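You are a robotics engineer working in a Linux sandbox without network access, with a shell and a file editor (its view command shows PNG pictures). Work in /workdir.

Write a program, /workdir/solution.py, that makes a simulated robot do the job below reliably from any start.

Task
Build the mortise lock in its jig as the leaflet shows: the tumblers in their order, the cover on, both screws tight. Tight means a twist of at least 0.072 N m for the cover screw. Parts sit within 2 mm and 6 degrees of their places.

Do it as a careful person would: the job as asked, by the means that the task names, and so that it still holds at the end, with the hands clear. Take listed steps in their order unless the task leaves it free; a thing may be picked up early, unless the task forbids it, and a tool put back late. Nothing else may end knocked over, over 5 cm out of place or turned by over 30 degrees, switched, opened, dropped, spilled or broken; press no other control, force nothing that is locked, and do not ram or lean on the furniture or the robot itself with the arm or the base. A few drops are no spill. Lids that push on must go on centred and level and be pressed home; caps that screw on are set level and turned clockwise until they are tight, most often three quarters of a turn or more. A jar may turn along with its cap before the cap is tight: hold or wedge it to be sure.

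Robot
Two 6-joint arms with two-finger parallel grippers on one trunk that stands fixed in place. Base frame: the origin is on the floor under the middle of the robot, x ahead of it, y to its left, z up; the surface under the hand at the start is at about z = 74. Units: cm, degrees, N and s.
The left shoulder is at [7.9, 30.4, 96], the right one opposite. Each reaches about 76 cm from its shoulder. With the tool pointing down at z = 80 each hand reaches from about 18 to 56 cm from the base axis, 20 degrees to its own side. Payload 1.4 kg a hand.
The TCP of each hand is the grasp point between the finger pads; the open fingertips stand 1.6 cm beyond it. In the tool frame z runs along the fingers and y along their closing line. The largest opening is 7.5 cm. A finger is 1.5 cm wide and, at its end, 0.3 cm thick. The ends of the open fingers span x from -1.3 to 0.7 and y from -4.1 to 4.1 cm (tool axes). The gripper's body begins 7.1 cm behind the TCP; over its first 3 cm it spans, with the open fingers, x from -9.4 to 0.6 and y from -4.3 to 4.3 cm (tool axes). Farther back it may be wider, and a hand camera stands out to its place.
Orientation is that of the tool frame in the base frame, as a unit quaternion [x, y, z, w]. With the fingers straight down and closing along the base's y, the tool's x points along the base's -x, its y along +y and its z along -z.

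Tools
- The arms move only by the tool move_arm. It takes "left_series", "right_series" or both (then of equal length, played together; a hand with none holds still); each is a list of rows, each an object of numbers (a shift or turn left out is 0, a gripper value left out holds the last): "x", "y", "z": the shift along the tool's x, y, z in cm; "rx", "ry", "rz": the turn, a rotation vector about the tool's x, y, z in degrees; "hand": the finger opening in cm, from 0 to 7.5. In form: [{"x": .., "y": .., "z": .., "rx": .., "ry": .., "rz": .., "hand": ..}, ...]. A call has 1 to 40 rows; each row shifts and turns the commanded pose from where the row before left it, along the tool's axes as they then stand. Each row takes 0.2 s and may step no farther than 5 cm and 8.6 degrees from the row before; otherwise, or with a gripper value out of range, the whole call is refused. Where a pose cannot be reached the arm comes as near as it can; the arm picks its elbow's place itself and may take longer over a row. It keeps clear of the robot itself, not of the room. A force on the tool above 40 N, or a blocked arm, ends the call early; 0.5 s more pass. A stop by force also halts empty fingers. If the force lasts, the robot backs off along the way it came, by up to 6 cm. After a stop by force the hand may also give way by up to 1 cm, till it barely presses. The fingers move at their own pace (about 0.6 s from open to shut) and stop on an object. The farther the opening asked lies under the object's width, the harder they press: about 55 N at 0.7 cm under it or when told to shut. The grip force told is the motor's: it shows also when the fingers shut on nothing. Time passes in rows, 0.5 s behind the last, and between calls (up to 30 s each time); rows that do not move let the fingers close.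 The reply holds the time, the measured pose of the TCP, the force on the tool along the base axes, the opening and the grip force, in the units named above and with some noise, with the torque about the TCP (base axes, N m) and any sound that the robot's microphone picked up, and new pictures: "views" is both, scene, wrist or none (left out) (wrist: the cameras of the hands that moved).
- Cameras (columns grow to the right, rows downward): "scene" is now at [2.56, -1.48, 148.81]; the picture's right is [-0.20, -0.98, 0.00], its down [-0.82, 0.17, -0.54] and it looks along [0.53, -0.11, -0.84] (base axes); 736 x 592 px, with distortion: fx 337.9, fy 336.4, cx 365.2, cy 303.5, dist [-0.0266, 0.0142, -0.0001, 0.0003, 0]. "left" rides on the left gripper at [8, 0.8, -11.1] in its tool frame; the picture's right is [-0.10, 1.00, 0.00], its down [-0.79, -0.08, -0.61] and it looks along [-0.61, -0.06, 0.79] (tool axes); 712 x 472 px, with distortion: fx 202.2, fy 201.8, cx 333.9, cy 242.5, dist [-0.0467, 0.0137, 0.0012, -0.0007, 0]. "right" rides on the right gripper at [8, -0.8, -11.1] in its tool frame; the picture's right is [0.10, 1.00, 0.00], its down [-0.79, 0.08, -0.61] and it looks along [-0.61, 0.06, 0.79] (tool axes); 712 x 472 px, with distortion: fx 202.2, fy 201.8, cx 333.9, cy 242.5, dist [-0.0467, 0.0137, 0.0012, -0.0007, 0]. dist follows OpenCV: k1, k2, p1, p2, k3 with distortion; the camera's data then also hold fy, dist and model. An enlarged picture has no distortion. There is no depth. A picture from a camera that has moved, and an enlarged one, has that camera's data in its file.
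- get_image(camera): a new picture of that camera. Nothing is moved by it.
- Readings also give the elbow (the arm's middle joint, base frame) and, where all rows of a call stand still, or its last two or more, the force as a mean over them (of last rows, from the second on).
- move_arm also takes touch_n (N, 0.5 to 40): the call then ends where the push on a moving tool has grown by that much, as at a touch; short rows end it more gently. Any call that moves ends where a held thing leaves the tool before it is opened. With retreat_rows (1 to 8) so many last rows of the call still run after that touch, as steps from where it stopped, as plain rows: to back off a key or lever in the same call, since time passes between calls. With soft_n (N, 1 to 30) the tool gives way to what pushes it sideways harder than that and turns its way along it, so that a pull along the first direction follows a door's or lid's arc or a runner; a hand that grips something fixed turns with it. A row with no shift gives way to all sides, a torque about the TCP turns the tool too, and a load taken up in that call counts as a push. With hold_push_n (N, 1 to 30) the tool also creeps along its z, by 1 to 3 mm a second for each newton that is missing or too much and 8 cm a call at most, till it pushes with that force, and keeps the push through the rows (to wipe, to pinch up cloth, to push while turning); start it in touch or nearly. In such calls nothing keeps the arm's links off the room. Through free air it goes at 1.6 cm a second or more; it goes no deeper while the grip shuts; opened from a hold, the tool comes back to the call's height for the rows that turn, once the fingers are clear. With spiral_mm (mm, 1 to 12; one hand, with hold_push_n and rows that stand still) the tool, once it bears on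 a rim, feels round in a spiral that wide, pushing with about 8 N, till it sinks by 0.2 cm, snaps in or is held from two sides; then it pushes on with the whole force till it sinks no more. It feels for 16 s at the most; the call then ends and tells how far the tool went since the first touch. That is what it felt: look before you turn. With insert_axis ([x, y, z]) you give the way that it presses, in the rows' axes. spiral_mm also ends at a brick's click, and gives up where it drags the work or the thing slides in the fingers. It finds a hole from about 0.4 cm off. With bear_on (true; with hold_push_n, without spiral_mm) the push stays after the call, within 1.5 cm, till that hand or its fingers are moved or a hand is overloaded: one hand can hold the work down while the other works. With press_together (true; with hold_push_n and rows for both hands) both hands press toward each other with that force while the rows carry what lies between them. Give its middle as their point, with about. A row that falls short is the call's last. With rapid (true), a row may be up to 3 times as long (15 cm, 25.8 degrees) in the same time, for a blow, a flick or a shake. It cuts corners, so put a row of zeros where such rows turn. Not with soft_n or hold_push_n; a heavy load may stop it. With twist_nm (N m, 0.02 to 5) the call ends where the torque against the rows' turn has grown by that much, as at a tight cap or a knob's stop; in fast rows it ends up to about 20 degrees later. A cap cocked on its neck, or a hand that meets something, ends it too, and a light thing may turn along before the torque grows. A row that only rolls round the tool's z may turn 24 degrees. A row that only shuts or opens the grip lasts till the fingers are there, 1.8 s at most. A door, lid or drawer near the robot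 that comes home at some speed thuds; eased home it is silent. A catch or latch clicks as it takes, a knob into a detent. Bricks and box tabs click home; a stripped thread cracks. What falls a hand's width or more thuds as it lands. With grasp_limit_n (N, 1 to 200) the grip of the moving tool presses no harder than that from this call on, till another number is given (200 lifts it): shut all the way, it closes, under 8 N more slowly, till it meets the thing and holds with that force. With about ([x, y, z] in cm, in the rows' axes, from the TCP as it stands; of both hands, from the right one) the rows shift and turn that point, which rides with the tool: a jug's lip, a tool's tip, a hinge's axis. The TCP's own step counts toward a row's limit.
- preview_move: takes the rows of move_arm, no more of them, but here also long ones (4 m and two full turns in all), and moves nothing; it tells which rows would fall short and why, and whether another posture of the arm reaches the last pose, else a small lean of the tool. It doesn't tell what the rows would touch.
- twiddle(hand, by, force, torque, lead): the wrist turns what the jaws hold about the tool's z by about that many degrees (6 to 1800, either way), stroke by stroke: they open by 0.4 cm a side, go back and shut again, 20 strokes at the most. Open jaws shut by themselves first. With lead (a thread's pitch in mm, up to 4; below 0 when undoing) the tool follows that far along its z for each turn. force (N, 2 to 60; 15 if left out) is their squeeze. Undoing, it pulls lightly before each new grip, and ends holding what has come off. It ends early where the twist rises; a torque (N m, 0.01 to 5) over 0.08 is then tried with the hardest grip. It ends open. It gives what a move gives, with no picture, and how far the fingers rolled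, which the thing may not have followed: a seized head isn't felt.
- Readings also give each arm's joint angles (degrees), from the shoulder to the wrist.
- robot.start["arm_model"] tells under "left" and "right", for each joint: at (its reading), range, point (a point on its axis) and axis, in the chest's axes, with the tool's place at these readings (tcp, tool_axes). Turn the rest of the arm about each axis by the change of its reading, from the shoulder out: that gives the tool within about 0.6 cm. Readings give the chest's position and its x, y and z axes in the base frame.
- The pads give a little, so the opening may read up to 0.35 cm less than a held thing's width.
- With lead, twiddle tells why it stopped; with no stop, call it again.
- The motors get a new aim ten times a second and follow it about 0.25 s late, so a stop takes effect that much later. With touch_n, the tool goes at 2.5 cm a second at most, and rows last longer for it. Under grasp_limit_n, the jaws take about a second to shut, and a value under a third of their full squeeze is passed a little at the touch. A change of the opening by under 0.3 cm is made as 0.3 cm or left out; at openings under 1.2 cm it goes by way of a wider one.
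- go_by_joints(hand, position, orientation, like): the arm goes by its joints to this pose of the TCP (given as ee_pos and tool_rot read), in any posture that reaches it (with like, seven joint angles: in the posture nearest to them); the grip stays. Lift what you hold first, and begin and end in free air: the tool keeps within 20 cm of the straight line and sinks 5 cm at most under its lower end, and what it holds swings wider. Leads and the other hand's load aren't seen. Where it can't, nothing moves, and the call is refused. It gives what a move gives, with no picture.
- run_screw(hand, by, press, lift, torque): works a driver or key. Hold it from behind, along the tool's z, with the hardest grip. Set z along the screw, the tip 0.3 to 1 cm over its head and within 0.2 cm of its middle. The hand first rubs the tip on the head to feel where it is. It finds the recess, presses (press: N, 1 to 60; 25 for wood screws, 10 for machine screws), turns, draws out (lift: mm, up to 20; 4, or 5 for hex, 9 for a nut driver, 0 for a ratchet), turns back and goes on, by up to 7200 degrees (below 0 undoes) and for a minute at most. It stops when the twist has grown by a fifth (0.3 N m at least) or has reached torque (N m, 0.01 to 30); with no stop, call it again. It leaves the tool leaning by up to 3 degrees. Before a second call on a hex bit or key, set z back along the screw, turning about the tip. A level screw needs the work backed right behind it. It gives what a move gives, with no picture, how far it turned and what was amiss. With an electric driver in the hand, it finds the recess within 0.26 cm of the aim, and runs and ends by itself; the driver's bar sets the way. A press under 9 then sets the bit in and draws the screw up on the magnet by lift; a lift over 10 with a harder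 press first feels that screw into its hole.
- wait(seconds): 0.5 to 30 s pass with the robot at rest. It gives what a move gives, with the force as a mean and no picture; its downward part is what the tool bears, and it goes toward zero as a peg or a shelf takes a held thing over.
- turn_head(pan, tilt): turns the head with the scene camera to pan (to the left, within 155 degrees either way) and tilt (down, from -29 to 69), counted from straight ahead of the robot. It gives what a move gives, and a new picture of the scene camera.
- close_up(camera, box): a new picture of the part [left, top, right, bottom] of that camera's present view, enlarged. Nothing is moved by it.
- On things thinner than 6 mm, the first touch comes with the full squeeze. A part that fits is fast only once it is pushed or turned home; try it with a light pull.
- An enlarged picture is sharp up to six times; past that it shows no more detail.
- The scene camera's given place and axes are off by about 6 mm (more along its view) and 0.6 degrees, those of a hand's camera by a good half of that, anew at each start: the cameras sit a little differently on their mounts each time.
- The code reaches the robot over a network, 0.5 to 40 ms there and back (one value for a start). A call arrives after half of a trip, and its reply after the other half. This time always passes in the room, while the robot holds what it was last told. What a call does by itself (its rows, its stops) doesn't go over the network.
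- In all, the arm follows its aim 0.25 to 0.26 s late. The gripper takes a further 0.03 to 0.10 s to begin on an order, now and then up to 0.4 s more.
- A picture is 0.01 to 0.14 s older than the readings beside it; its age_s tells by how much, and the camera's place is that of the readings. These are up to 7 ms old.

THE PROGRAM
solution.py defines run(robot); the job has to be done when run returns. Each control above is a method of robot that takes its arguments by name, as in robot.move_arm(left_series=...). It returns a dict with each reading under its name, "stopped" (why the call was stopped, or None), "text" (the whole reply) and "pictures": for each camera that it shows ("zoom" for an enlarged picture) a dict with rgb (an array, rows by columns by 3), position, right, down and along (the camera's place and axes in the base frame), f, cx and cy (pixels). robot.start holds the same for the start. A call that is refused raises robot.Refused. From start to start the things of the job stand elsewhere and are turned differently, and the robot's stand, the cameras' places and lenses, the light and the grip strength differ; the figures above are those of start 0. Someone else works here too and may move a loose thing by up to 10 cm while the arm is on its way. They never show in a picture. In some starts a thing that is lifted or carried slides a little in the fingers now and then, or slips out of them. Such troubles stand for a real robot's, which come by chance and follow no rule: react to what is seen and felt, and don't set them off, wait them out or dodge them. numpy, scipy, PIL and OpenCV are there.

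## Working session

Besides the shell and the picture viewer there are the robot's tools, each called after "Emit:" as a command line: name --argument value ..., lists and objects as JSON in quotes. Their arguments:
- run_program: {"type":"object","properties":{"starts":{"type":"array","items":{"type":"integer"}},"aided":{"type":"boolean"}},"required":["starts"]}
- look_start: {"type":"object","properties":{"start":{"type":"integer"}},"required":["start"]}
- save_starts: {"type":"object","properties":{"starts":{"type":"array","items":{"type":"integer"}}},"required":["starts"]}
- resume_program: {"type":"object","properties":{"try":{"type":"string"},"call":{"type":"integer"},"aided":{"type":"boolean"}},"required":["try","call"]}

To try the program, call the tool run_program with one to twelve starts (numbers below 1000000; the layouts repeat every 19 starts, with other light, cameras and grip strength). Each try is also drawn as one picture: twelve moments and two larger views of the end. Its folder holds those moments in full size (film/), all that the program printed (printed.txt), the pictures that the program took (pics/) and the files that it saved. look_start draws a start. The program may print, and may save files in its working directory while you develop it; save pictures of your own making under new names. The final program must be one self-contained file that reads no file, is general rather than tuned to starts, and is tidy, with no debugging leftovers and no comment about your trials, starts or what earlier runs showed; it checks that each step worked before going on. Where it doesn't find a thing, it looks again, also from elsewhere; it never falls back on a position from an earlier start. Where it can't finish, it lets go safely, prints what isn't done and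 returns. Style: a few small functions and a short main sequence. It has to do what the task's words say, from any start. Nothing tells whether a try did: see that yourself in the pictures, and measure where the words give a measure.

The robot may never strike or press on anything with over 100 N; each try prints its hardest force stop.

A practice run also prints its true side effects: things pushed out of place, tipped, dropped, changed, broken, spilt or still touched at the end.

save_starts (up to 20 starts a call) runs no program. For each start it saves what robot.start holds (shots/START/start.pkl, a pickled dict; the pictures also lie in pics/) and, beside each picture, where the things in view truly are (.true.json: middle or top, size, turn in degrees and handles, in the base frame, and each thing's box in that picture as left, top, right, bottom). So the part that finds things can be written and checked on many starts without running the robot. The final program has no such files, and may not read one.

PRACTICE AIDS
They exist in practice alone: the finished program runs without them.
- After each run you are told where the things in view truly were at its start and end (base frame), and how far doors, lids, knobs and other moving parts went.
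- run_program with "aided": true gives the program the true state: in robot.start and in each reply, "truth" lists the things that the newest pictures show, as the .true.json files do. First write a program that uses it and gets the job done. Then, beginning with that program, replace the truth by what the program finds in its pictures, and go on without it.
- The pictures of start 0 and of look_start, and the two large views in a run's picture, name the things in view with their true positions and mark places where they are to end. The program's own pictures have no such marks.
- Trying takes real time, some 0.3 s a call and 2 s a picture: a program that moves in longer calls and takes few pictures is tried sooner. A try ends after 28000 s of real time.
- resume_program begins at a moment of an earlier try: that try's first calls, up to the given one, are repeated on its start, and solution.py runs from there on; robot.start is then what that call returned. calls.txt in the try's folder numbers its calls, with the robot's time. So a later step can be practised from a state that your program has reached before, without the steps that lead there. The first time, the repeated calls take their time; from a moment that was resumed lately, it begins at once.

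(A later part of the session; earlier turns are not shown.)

```bash
cd /workdir/dev; wc -l v_*.py; cat m; ls /workdir | head -30
```

```text
   216 v_arm.py
    37 v_case.py
   199 v_cell.py
    74 v_chain.py
   191 v_drive.py
   421 v_geom.py
   481 v_hand.py
   130 v_job.py
   128 v_kit.py
    70 v_parts.py
   235 v_scene.py
  2182 total
#!/bin/bash
cd /workdir/dev; python3 mk.py v_geom v_case v_parts v_chain v_arm v_scene v_kit v_cell v_hand v_drive v_job "$@"
dev
pics
runs
shots
solution.py
start0
```

```bash
cd /workdir/dev; cat v_hand.py
```

```text
# ---------------------------------------------------------------- picking up

HOVER = 3.5  # how high above a grasp the hand arrives and leaves
RISKY = 10  # what it takes off the ease of a grasp if the camera is blind there, or another part may be brushed
LEANS = [np.eye(4)] + [turn(z=a) @ turn(x=lean) @ turn(z=-a) for lean in (10, 20) for a in range(0, 360, 45)]
LEANS += [turn(z=-10), turn(z=10)]


def ease(cell, arm, part, poses, G, widths):
    """How roomy and easy grasps on a part at these poses are for the arm; -inf where they won't do."""
    ground = carry(poses, part.shape.points)[..., 2].min(initial=np.inf) - part.raised
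    layout = (poses @ G).shape[:-2]
    tools, widths = (poses @ G).reshape(-1, 4, 4), np.broadcast_to(widths, layout).ravel()
    q, merit, i = np.full((len(tools), 6), np.nan), np.full(len(tools), -np.inf), tools[:, 2, 2] < (0.1 if part.shape is DRIVER else -0.25)
    if i.any():
        q[i] = arm.joints_for(tools[i])
    i = np.flatnonzero(np.isfinite(q).all(1))
    if len(i):
        high = arm.joints_for(shift(z=max(HOVER, part.entry + 1.2)) @ tools[i], q[i])
        balls, obstacles = arm.balls(q[i], widths[i], False), cell.obstacles(part, ground)
        thin = balls[0, :, 3] < 0.5
        fingers, rest = clearance(obstacles, balls[:, thin], 0.35), clearance(obstacles, balls[:, ~thin], 2.5)
        strain = sum((1 - np.minimum(p - arm.chain.low, arm.chain.high - p) / 12).clip(0).sum(1) for p in (q[i], high))
        strain += (75 - q[i, 2]).clip(0) / 12  # a stretched arm lands less surely
        loose = [(p.shape, p.pose) for p in cell.parts if p is not part and p.pose is not None and not p.done]
        strain += RISKY * (clearance(loose, balls, 1.3) < 1.2)
        fits = (fingers > -0.06 - part.leeway) & (rest > 0) & np.isfinite(strain)
        merit[i] = np.where(fits, 5 * fingers + 0.8 * rest - strain - 2 * tools[i, 2, 2], -np.inf)
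    return merit.reshape(layout)


def ease_of_taking(cell, arm, part):
    """ease for each grasp of a part where it lies: more if the hand already hovers over it, less if its like has failed."""
    G, widths, ranks = part.grasps
    leaning = 0.6 * part.akin(inv(part.pose) @ shift(z=-HOVER) @ arm.tool()) - part.misgivings
    blind = cell.behind_stand(part.middle, shift(z=HOVER) @ part.pose @ G @ arm.eye)
    return ease(cell, arm, part, part.pose, G, widths + part.opening) - 0.5 * ranks + leaning - RISKY * blind


def ease_of_seating(cell, arm, part):
    """ease for each grasp of a part at the seat that suits it best."""
    G, widths, ranks = part.grasps
    merit, i = np.full(len(G), -np.inf), ranks < SPARE
    merit[i] = ease(cell, arm, part, cell.seats(part)[:, None], G[i], widths[i] + 0.4).max(0)
    return merit - part.misgivings


def choose_grasp(cell, part, goals, least=-np.inf, spare=False):
    """The best arm, grasp, width and goal for taking a part from where it lies to a goal of at least that ease; or None."""
    G, widths, ranks = part.grasps
    best, plan, eases = -np.inf, None, np.array([ease_of_taking(cell, arm, part) for arm in cell.arms])
    allowed = (spare | (ranks < SPARE)) & part.from_above(goals[0]) & ((eases > eases.max() - RISKY + 2) | (least == -np.inf))
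    for arm, here in zip(cell.arms, np.where(allowed, eases, -np.inf)):
        i = np.argsort(-here)[:min(np.isfinite(here).sum(), 4000 // len(goals))]
        there = ease(cell, arm, part, goals[:, None], G[i], widths[i] + 0.4) - part.misgivings[i] if len(i) else here[:1]
        merit = np.where(there > least, there + here[i], -np.inf) if len(i) else there
        if merit.max() > best:
            goal, k = np.unravel_index(merit.argmax(), merit.shape)
            best, plan = merit.max(), (arm, G[i[k]], widths[i[k]], goals[goal])
    return plan


def free_places(cell, part, down):
    """Poses in which a part would lie on the bare mat with that direction down, in no order."""
    low, high = part.shape.corners.min(0), part.shape.corners.max(0)
    footprint = np.array([(*p, 0) for p in product(*np.linspace(low, high, 7).T[:2], (low[2], high[2]))])
    bare = cv2.distanceTransform(cv2.medianBlur(cell.top.colours['mat'].astype(np.uint8), 3), cv2.DIST_L2, 3)
    attitudes = np.array([lying(part.shape, turn(z=yaw) @ standing_on(down / norm(down)), 0, 0, TABLE) for yaw in range(0, 360, 20)])
    poses = np.vstack([shift(x, y) @ attitudes for x, y in product(range(24, 60, 3), range(-66, 56, 3))])
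    poses = np.random.default_rng(len(part.flops)).permutation(poses)[:4000]
    spots = carry(poses, footprint)
    pixels = cell.top.pixels(spots[..., :3]).clip(0, cell.top.size - 1).astype(int)
    even = bare[pixels[..., 1], pixels[..., 0]].min(1) > 2.2 * cell.top.scale(cell.lock[:3, 3])
    return poses[even][clearance(cell.things(but=part), spots[even], 4.0) > 3]


def choose_stopover(cell, part, places, worths):
    """Like choose_grasp, with a place from which the part can best be taken on; worths rates each arm's grasps for that."""
    G, widths, _ = part.grasps
    places = places[:400]
    onward = np.full(len(places), -np.inf)
    for arm, worth in zip(cell.arms, worths):
        if np.isfinite(worth).any() and len(places):
            i = np.random.default_rng(0).choice(np.flatnonzero(np.isfinite(worth)), (len(places), 10))
            onward = np.maximum(onward, (worth[i] + ease(cell, arm, part, places[:, None], G[i], widths[i] + part.opening)).max(1))
    order = np.argsort(-onward)[:np.isfinite(onward).sum()]
    return next(filter(None, (choose_grasp(cell, part, places[order[k:k + 15]], spare=True) for k in range(0, len(order), 15))), None)


def choose_relay(cell, part, least=-np.inf):
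    """A move to a place on the bench from which the part can be taken to a seat with at least that ease."""
    eases = np.array([ease_of_seating(cell, arm, part) for arm in cell.arms])
    worths = np.where(eases > least + 0.2, 2 * eases - part.grasps[2], -np.inf)
    return choose_stopover(cell, part, free_places(cell, part, part.bases[0]), worths)


def choose_righting(cell, part):
    """A move that lets a part that has tumbled tip onto a better base, or else brings it to where that can be done."""
    (G, widths, _), now = part.grasps, -part.pose[2, :3]
    downs = [base + lean * now for lean, base in product((0.25, 0.5), part.bases) if base[2] < now[2] - 0.5 and base @ now > -0.55]
    downs = downs or [apply(turn(z=side), (1, 0, lean)) for lean, side in product((-0.35, -0.18), range(0, 360, 90))]
    stopovers, worths = free_places(cell, part, now), np.full((2, len(G)), -np.inf)
    choices = [places[np.abs(places[:, 1, 3] - cell.seats(part)[0, 1, 3]) < far][:60]
               for places in (free_places(cell, part, down) for down in downs) for far in (25, np.inf)]
    for places in filter(len, choices[::2] + choices[1::2]):
        plan = choose_grasp(cell, part, places, spare=True)
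        if plan:
            return plan
        i = part.from_above(places[0]) & part.from_above(lying(part.shape, part.pose, 0, 0, TABLE))
        for arm, worth in zip(cell.arms * int(i.any()), worths):
            worth[i] = np.maximum(worth[i], ease(cell, arm, part, places[:, None], G[i], widths[i] + 0.4).max(0))
    return choose_stopover(cell, part, stopovers, worths) or cell.over_lock(part.middle) and choose_grasp(cell, part, stopovers[:60], spare=True)


def choose_move(cell, part):
    """The next move that brings a part towards a seat. A detour over the bench is worth it for an easier hold there."""
    if not part.upright:
        return choose_righting(cell, part)
    best = max(ease_of_seating(cell, arm, part).max() for arm in cell.arms)
    for least in best - 1.7, best - 3.2, -np.inf:
        plan = choose_grasp(cell, part, cell.seats(part), least) or choose_relay(cell, part, least)
        if plan:
            return plan


def refine(views, shape, T, frame, slack, blockers, reach=0.3, turns=(np.eye(4),)):
    """A shape's pose near T, or near a turn of it, that fits the views best; and how well it does."""
    M, quality = locate(views, [(shape, T)], frame, slack, blockers, reach, turns, 6)
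    return M @ T, quality


def best_guess(views, shape, guesses, slack, blockers, turns, least):
    """Of the poses refined from several guesses, the one that accounts for the most edges; None if it fits less well than least."""
    def merit(T, quality):
        return (quality - 0.45) * sum(len(visible_edges(view, [(shape, T)], blockers)[0]) for view in views)
    fits = [refine(views, shape, T, shift(*apply(T, shape.middle)), slack, blockers, turns=turns) for T in guesses]
    T, quality = max(fits, default=(None, 0), key=lambda f: merit(*f))
    return T if quality > least else None


def guess_by_colour(cell, view, part, point, radius, level):
    """The few likeliest poses of a part within radius of a point in a hand camera's view."""
    (x, y, _), r = point, radius + 2
    top = overhead([view], x - r, x + r, y - r, y + r, np.clip(150 / radius, 14, 35))
    masks = {name: mask & top.rgb.any(2) for name, mask in top.colours.items()}
    others = [*cell.arms[0].hand()[:2], *cell.arms[1].hand()[:2], *cell.things(but=part), *cell.rests * (part.shape is SCREW)]
    masks = without(top, masks, [(shape, T) for shape, T in others if norm(T[:2, 3] - point[:2]) < r + 60])
    found = sightings(top, masks, part, level, part.tumbled)
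    if not part.tumbled and not (found and found[0][0] > SURE):
        found = sightings(top, masks, part, level, True)
    say('  guesses',['%.2f'%f[0] for f in found[:5]]) # DEBUG
    return [T for score, T in found[:4] if score > max(found[0][0] - 0.2, LIKELY)]


def grounded(cell, view, shape, T):
    """A lying shape's pose, moved along the line of sight till it rests on the mat or on a board."""
    middle = apply(T, shape.middle)
    x, y = cell.top.pixels(middle).astype(int).clip(20)
    level = TABLE if cell.top.colours['mat'][y - 20:y + 20, x - 20:x + 20].sum() > 600 else BOARD
    return shift(*view.on_level(view.pixels(middle), middle[2] + level - apply(T, shape.corners)[:, 2].min()) - middle) @ T


def spot_on_bench(cell, arm, part, point, reach):
    """A part's pose within reach of a point on the bench, or None. The longer it is sought, the less well it need fit."""
    view = arm.look(point, part.shape.radius + reach)
    guesses = guess_by_colour(cell, view, part, point, part.shape.radius + reach, part.level)
    if guesses and part.pose is not None and alike(part.shape, part.pose, guesses[0], 2, 181) and not alike(part.shape, part.pose, guesses[0], 2, 15):
        guesses.append(shift(*apply(guesses[0], part.shape.middle) - part.middle) @ part.pose)
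    if part.shape in (SCREW, SPRING):  # the lean and the height of a round thing cannot be told from one side
        guesses = [grounded(cell, view, part.shape, T) for T in guesses[:1]]
        return best_guess([view], part.looks, guesses, (1, 1, 0.02, 0.5, 0.5, 10), arm.hand(), LEANS[:1], 0.5)
    return best_guess([view], part.shape, guesses, (1, 1, 0.3, 6, 6, 10), arm.hand(), LEANS, max(0.72 - 0.1 * len(part.decoys), 0.5))


def spot_in_lock(cell, arm, part, point, reach):
    """A part's pose within reach of a point in or at the lock, as both cameras see it, or None."""
    point, reach, shape = np.r_[point[:2], cell.lock[2, 3] + 1], min(reach, 6), part.shape
    post_observer(cell, arm, arm.q, point + box(-1, 1, -1, 1, 0, 1))
    views = watch(cell, watchers(arm, shape), point, shape.radius + reach)
    guesses, known = [cell.seats(part)[0], *[part.pose] * (part.pose is not None)], cell.blockers(but=part)
    if shape is COVER:
        guesses.append(refine(views, COVER, guesses[0], guesses[0], (1, 1, 0.5, 8, 8, 10), known, reach, turned(most=48, step=6))[0])
        return best_guess(views, COVER, guesses, (1, 1, 0.5, 8, 8, 10), known, LEANS, 0.6)
    clues = Clues(views, shape, point, known)
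    if shape is SPRING and clues.best(guesses[0], cloud_of_shifts(0.1, 0.05, (-0.1, 0, 0.1, 0.2)))[0] > 3.5:
        return guesses[0]

    def rated(poses):
        fits = [refine(views, shape, T, shift(*apply(T, shape.middle)), (0.2, 0.2, 0.2, 4, 4, 4), known, 0.1) for T in poses]
        return [(quality + 0.015 * clues.best(T)[0] - 0.03 * sum(alike(shape, T, U, 1, 30) for U in part.decoys), T)
                for T, quality in fits if quality > 0.62 and clues.allow(T) and rests_on(cell.obstacles(part), shape, T)]
    found = rated(guesses + [around(shape, guesses[0], lean) for lean in LEANS[9:17]] + rummage(clues, point, reach))
    for rolls in [turn(*axis) for axis in 180 * np.eye(3)], LEANS[1:9]:
        found += rated([T @ around(shape, np.eye(4), roll) for T, roll in product(leaders(shape, found, 2, 0.7, 20), rolls)])
    say('  rummaged',np.sort([f[0] for f in found])[::-1][:4]) # DEBUG
    FOUND[:]=found # DEBUG
    merit, T = max(found, default=(0, None), key=lambda f: f[0])
    if merit > (0.9 if shape is SPRING else 0.8):
        return T


FOUND=[] # DEBUG
def spot(cell, arm, part, point, reach):
    """Look for a part within reach of a point. Notes its pose, and tells whether it is there."""
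    T = (spot_in_lock if cell.over_lock(point) else spot_on_bench)(cell, arm, part, point, reach)
    if T is not None:
        part.pose = part.unrolled(T)
        part.tumbled |= not part.upright
        note_if_seated(cell, part)
    return T is not None


def look_down_on(cell, point):
    """Bring the nearer hand's camera over a point; returns its arm, or None if there is no room."""
    arm = cell.arms[int(point[1] < 0)]
    q = viewpoints(cell, arm, point, (20, 26), 2.0, arm.other.body(arm.other.parked))
    if len(q):
        sights = (arm.tool(q) @ arm.eye)[:, :3, 3] - point
        travel(cell, arm, q[np.argmin(np.linalg.norm(sights[:, :2], axis=1))], hand=7.5)
        return arm


def search_for(cell, part):
    """Look for a part with the head, then with the hands in the lock and all over the bench."""
    take_stock(cell)
    for point in np.array([*apply(cell.lock, [(0, -5.5, 0), (0, 5.5, 0)]), *product((21, 40, 58), range(-55, 46, 20), [BOARD])]):
        arm = part.pose is None and look_down_on(cell, point)
        if arm:
            spot(cell, arm, part, point, 11)
    if part.pose is None:
        raise Setback('the %s is not to be seen' % part.name)


def approach(cell, part, choose):
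    """Bring a hand over a loose part, looking until the plan that choose makes for it is settled. Returns that plan."""
    plan, planned_for, seen, trouble = None, None, False, 'cannot be made out'
    for looks in range(7):
        if looks < 2 or not plan or not alike(part.shape, planned_for, part.pose, 1, 10):
            plan, planned_for = choose(cell, part), part.pose
        if plan:
            arm, G, width, _ = plan
            hover = shift(z=HOVER) @ part.pose @ G
            if seen and alike(PALM, hover, arm.tool(), 4, 20):
                return plan
            try:
                travel(cell, arm, arm.joints_for(hover), hand=min(width + 4, 7.5))
            except Setback:
                part.flops.append(G)
                raise
        elif seen and part.leeway < 0.4:
            part.leeway += 0.15
            continue
        else:
            arm = not seen and look_down_on(cell, part.middle)
        seen = arm and any(spot(cell, arm, part, part.middle, reach) for reach in (2.5, 11))
        if part.done:
            return None
        if not seen:
            trouble = 'is not where it was' if arm else 'cannot be reached'
            break
    part.decoys, part.pose = part.decoys + [part.pose], None
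    raise Setback('the %s %s' % (part.name, trouble))


def feel_for_screw(arm, part, G):
    """Touch the ground beside a screw, and put the screw on that level along the line on which it was seen."""
    head = apply(part.pose, [0, 0, 1.56])
    sight = head - (arm.tool() @ arm.eye)[:3, 3]
    arm.move(shift(z=1.0) @ part.pose @ G)
    arm.press(sink=1.9)
    ground = min(apply(T, shape.corners)[:, 2].min() for shape, T in arm.hand()[:2]) - 0.05
    say('  ground',ground,head[2]) # DEBUG
    part.pose = shift(*sight * (ground + 0.42 - head[2]) / sight[2]) @ part.pose
    arm.move(shift(z=1.6) @ part.pose @ G)


def grasp(cell, arm, part, G, width, goal):
    """Close on a part from above and lift it. A screw that is caught askew is only good for laying down elsewhere."""
    depth = 0.05 if cell.over_lock(part.middle) else max(-part.dip - 0.12 * min(len(part.decoys), 2), -0.35)
    if part.shape is SCREW and not cell.over_lock(part.middle):
        feel_for_screw(arm, part, G)
    arm.move(shift(z=1.6) @ part.pose @ G, hand=width + part.opening)
    arm.settle(shift(z=1.4) @ part.pose @ G, 0.1, 0.3)
    for _ in range(3):
        arm.move(shift(z=depth) @ part.pose @ G)
        if depth - 0.14 < (arm.tool() - part.pose @ G)[2, 3] < 0.19:
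            break
    say('  at grasp',((arm.tool()-part.pose@G)@PINCH)[:3,3]) # DEBUG
    arm.grip(0, part.squeeze)
    square = arm.width > max(width - 0.4, 0.15)
    if arm.width > width + 0.2 or not (square or part.shape is SCREW and arm.width > 0.2):
        part.flops, part.decoys = part.flops + [G], part.decoys + [part.pose]
        arm.grip(max(width, arm.width) + part.opening)
        arm.lift(HOVER)
        raise Setback('the fingers did not close on the %s' % part.name)
    arm.load, part.origin, part.goal = [(part.shape, inv(G))], part.pose, goal if square else None
    part.pose, part.level, part.leeway, part.dip = None, TABLE + 0.25, 0, 0.25 if part.raised else part.dip
    arm.lift(HOVER)
    if square:
        check_load(cell, arm, part, [arm.look(*load_view(arm))], turns=(0, -10, 10))


def load_view(arm):
    """The middle of what an arm holds, and the radius that takes it in."""
    (shape, held), = arm.load
    return apply(arm.tool() @ held, shape.middle), shape.radius + 0.6


def check_load(cell, arm, part, views, turns=(0,), slack=(0.15, 0.05, 0.15, 2, 5, 3)):
    """Note how the part now sits in the fingers, between which it may have swung round, and return its pose."""
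    def fit_from(angles, slack):
        leans = [turn(*tool[:3, 1] * angle) for angle in angles]
        return refine(views, part.shape, tool @ arm.load[0][1], tool @ PINCH, slack, blockers, 0.4, leans)
    tool, blockers = arm.tool(), [(shape, T) for shape, T in cell.blockers() if shape is not part.shape or T is part.pose]
    if part.shape is SPRING:  # its coils make its lean hard to see, more so from one side
        turns, slack = (0,), (*slack[:4], 0.5 if len(views) == 1 else 3, slack[5])
    T, quality = fit_from(turns, slack)
    if quality < 0.56 and part.shape not in (DRIVER, SPRING):
        swung = fit_from(range(-60, 61, 10), np.multiply(slack, (1, 1, 1, 1, 6, 1)))
        T, quality = swung if swung[1] > max(quality + 0.12, 0.6) else (T, quality)
    if quality < 0.3 + 0.1 * len(views) or arm.width < 0.2:
        raise Setback('the %s is not in the fingers' % part.name)
    arm.load = [(part.shape, inv(tool) @ T)]
    return T


# ---------------------------------------------------------------- putting in

def tool_for(arm, pose, height=0.0):
    """The tool pose that has the arm's load this high over a pose."""
    return shift(z=height) @ pose @ inv(arm.load[0][1])


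def post_observer(cell, arm, q, marks, eye=None):
    """Bring the other camera to where it sees these points past the arm at q, from another side than eye or the arm's own."""
    other, point, body = arm.other, marks.mean(0), arm.body(q)
    options = viewpoints(cell, other, point, (17, 21, 26, 32, 39), 1.0, body + arm.body())
    eyes = (other.tool(options) @ other.eye)[:, :3, 3]
    sights, own = eyes - point, ((arm.tool(q) @ arm.eye)[:3, 3] if eye is None else eye) - point
    seen = np.mean([~np.any([shape.hides(apply(inv(T), eyes), apply(inv(T), mark)) for shape, T in body[:7] + cell.things()], 0)
                    for mark in marks], 0)
    distance = np.linalg.norm(sights, axis=1)
    worth = seen * np.linalg.norm(np.cross(sights, own), axis=1) * (0.3 + (sights[:, 2] / distance).clip(0, 0.65)) / distance ** 1.7
    for goal in options[np.argsort(-worth * np.where((options == other.q).all(1), 1.25, 1))]:
        if (goal == other.q).all():
            return
        stops = route(cell, other, goal, arm.body())
        if stops is not None:
            return other.glide(*stops, hand=7.5)
    raise Setback('the %s camera finds no place to watch from' % other.side)


def watch(cell, arms, point, radius):
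    """What these arms' cameras see of a place in the lock."""
    views = []
    for arm in arms:
        view, quality = view_of_lock(cell, arm, point, max(radius, 3.8))
        if quality < 0.5:
            view, quality = view_of_lock(cell, arm, point, max(radius, 6), 2.5)
        if quality < 0.45:
            raise Setback('the %s camera has lost the lock' % arm.side)
        arm.nudge(view.pose @ inv(arm.eye))
        views.append(view)
    return views


def watchers(arm, shape):
    """The arms whose cameras see both the lock and a thing at this arm's hand; the cover hides the lock from its own."""
    return [arm.other] if shape is COVER else [arm, arm.other]


def sight_load(cell, arm, part):
    return check_load(cell, arm, part, watch(cell, watchers(arm, part.shape), *load_view(arm)))


def seated(part, T, seat, height, angle, share=1.0):
    """Whether a part at T is over its seat, within this height of it, this angle and this share of its blur."""
    miss = apply(T, part.shape.middle) - apply(seat, part.shape.middle)
    return norm(miss[:2]) < share * part.blur and -0.45 < miss[2] < height and norm(rotvec(T @ inv(seat))) < angle


def note_if_seated(cell, part):
    """Count a part that lies loose as done if its pose is that of its seat. A screw may still lean in its hole."""
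    seat = min(cell.seats(part), key=lambda T: norm(rotvec(inv(T) @ part.pose)))
    if part.shape is SCREW:
        tip, head = apply(inv(seat) @ part.pose, [(0, 0, 0), RECESS])
        done = norm(tip[:2]) < 0.3 and norm(head[:2]) < 0.5 and -0.5 < tip[2] < 0.5
    else:
        done = seated(part, part.pose, seat, 0.22, 12 if part.shape is SPRING else 5.5)
    say('  noted',done,as_six(inv(seat)@part.pose)) # DEBUG
    if done:
        part.pose, part.done = seat, True


def try_entry(cell, arm, part, seat, aim):
    """One go at lining the held part up, off its seat by aim, and pressing it in; where it hangs, it is pushed on sideways.

    Returns None once it is down, or else how far off centre it first came to rest.
    """
    if clearance(cell.obstacles(part), arm.balls(arm.reach(tool_for(arm, seat, part.drop)), loaded=False)) < -0.12:
        part.goal, part.jams = None, part.jams + 1
        raise Setback('the %s sits badly in the fingers' % part.name)
    target = shift(*aim) @ seat
    arm.settle(tool_for(arm, target, part.entry), 0.15, 0.2, above=0.35)
    sight_load(cell, arm, part)
    arm.settle(tool_for(arm, target, part.entry), 0.07, 0.17, above=0.35, tries=8)
    sink, height, aside, misses = (arm.tool() - tool_for(arm, seat, part.entry - 0.05))[2, 3], part.entry, np.zeros(2), []
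    for _ in range(5):
        arm.press((tool_for(arm, target, max(height - 0.6, 0)), (*aside, -1)), (tool_for(arm, seat), (*aside, -part.push)), sink=sink)
        T = sight_load(cell, arm, part)
        down, miss = seated(part, T, seat, part.drop, 10), (T - seat)[:3, 3]
        misses.append(miss[:2])
        if down and seated(part, T, seat, part.drop, 10, 0.6) or norm(miss[:2]) > 0.2 * part.push:
            break
        way = -0.23 * part.push * miss[:2] / max(norm(miss[:2]), 0.07)
        sink, height, aside = 0, miss[2], way + aside * (aside @ way > 0)
    if not down:
        arm.move(tool_for(arm, seat, part.entry + 1.0))
        return misses[0]


def lower_in(cell, arm, part, seat):
    """Bring the held part down into its seat, aiming a little against each miss."""
    aim = np.zeros(2)
    for _ in range(5):
        miss = try_entry(cell, arm, part, seat @ turn(z=part.twist), aim)
        if miss is None:
            return part.twist and arm.press((tool_for(arm, seat), (0, 0, -1)))
        aim = np.clip(aim - 0.08 * miss / max(norm(miss), 0.12), -0.2, 0.2)
    part.goal, part.jams = None, part.jams + 1
    raise Setback('the %s does not go in' % part.name)


def let_go(arm, part, opening):
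    arm.follow([arm.q])
    arm.grip(arm.width + opening)
    part.pose, part.goal, arm.load = arm.tool() @ arm.load[0][1], None, []
    arm.lift(HOVER)


def put_down(cell, arm, part, place):
    travel(cell, arm, arm.joints_for(tool_for(arm, place, HOVER), spare=3))
    arm.move(tool_for(arm, place, 0.5))
    arm.press((tool_for(arm, place), (0, 0, -1)), sink=0.7)
    let_go(arm, part, part.opening)
    part.level = apply(place, part.shape.corners)[:, 2].min()


def set_aside(cell, arm, part):
    """Lay the held part on a near free place, on its base or just as it hangs; failing that, where it came from."""
    held = arm.load[0][1]
    part.flops.append(inv(held))
    for height, down in product((0, 1.5), (part.bases[0], -(arm.tool() @ held)[2, :3])):
        places = free_places(cell, part, down)
        merit = ease(cell, arm, part, shift(z=height) @ places, inv(held), arm.width + 0.4)
        if np.isfinite(merit).any():
            return put_down(cell, arm, part, places[np.argmax(merit - np.linalg.norm((places - arm.tool())[:, :3, 3], axis=1) / 20)])
    put_down(cell, arm, part, part.origin)


def put_in(cell, arm, part, seat):
    """Line the held part up over its seat under both cameras, lower it in, let go and check that it sits."""
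    high, low = (arm.joints_for(tool_for(arm, seat, part.entry + h), spare=3) for h in (2.5, 0.3))
    travel(cell, arm, high)
    marks = part.shape.corners[np.linspace(0, len(part.shape.corners) - 1, 12).astype(int)]
    post_observer(cell, arm, low, np.vstack([apply(shift(z=h) @ seat, marks) for h in (0.1, part.entry + 0.3)]))
    sight_load(cell, arm, part)
    lower_in(cell, arm, part, seat)
    let_go(arm, part, 0.6)
    if part.shape is not SPRING:  # its outline fits nearly anywhere in the case
        views = watch(cell, watchers(arm, part.shape), part.middle, part.shape.radius + 0.6)
        T, quality = refine(views, part.shape, seat, seat @ shift(*part.shape.middle), (0.2, 0.2, 0.2, 3, 3, 5), cell.blockers(but=part))
        if quality > 0.6:
            part.pose = T
            note_if_seated(cell, part)
    if not part.done and not spot(cell, arm, part, part.middle, 2.5):
        part.pose = None
    if not part.done:
        raise Setback('the %s does not sit right' % part.name)
```

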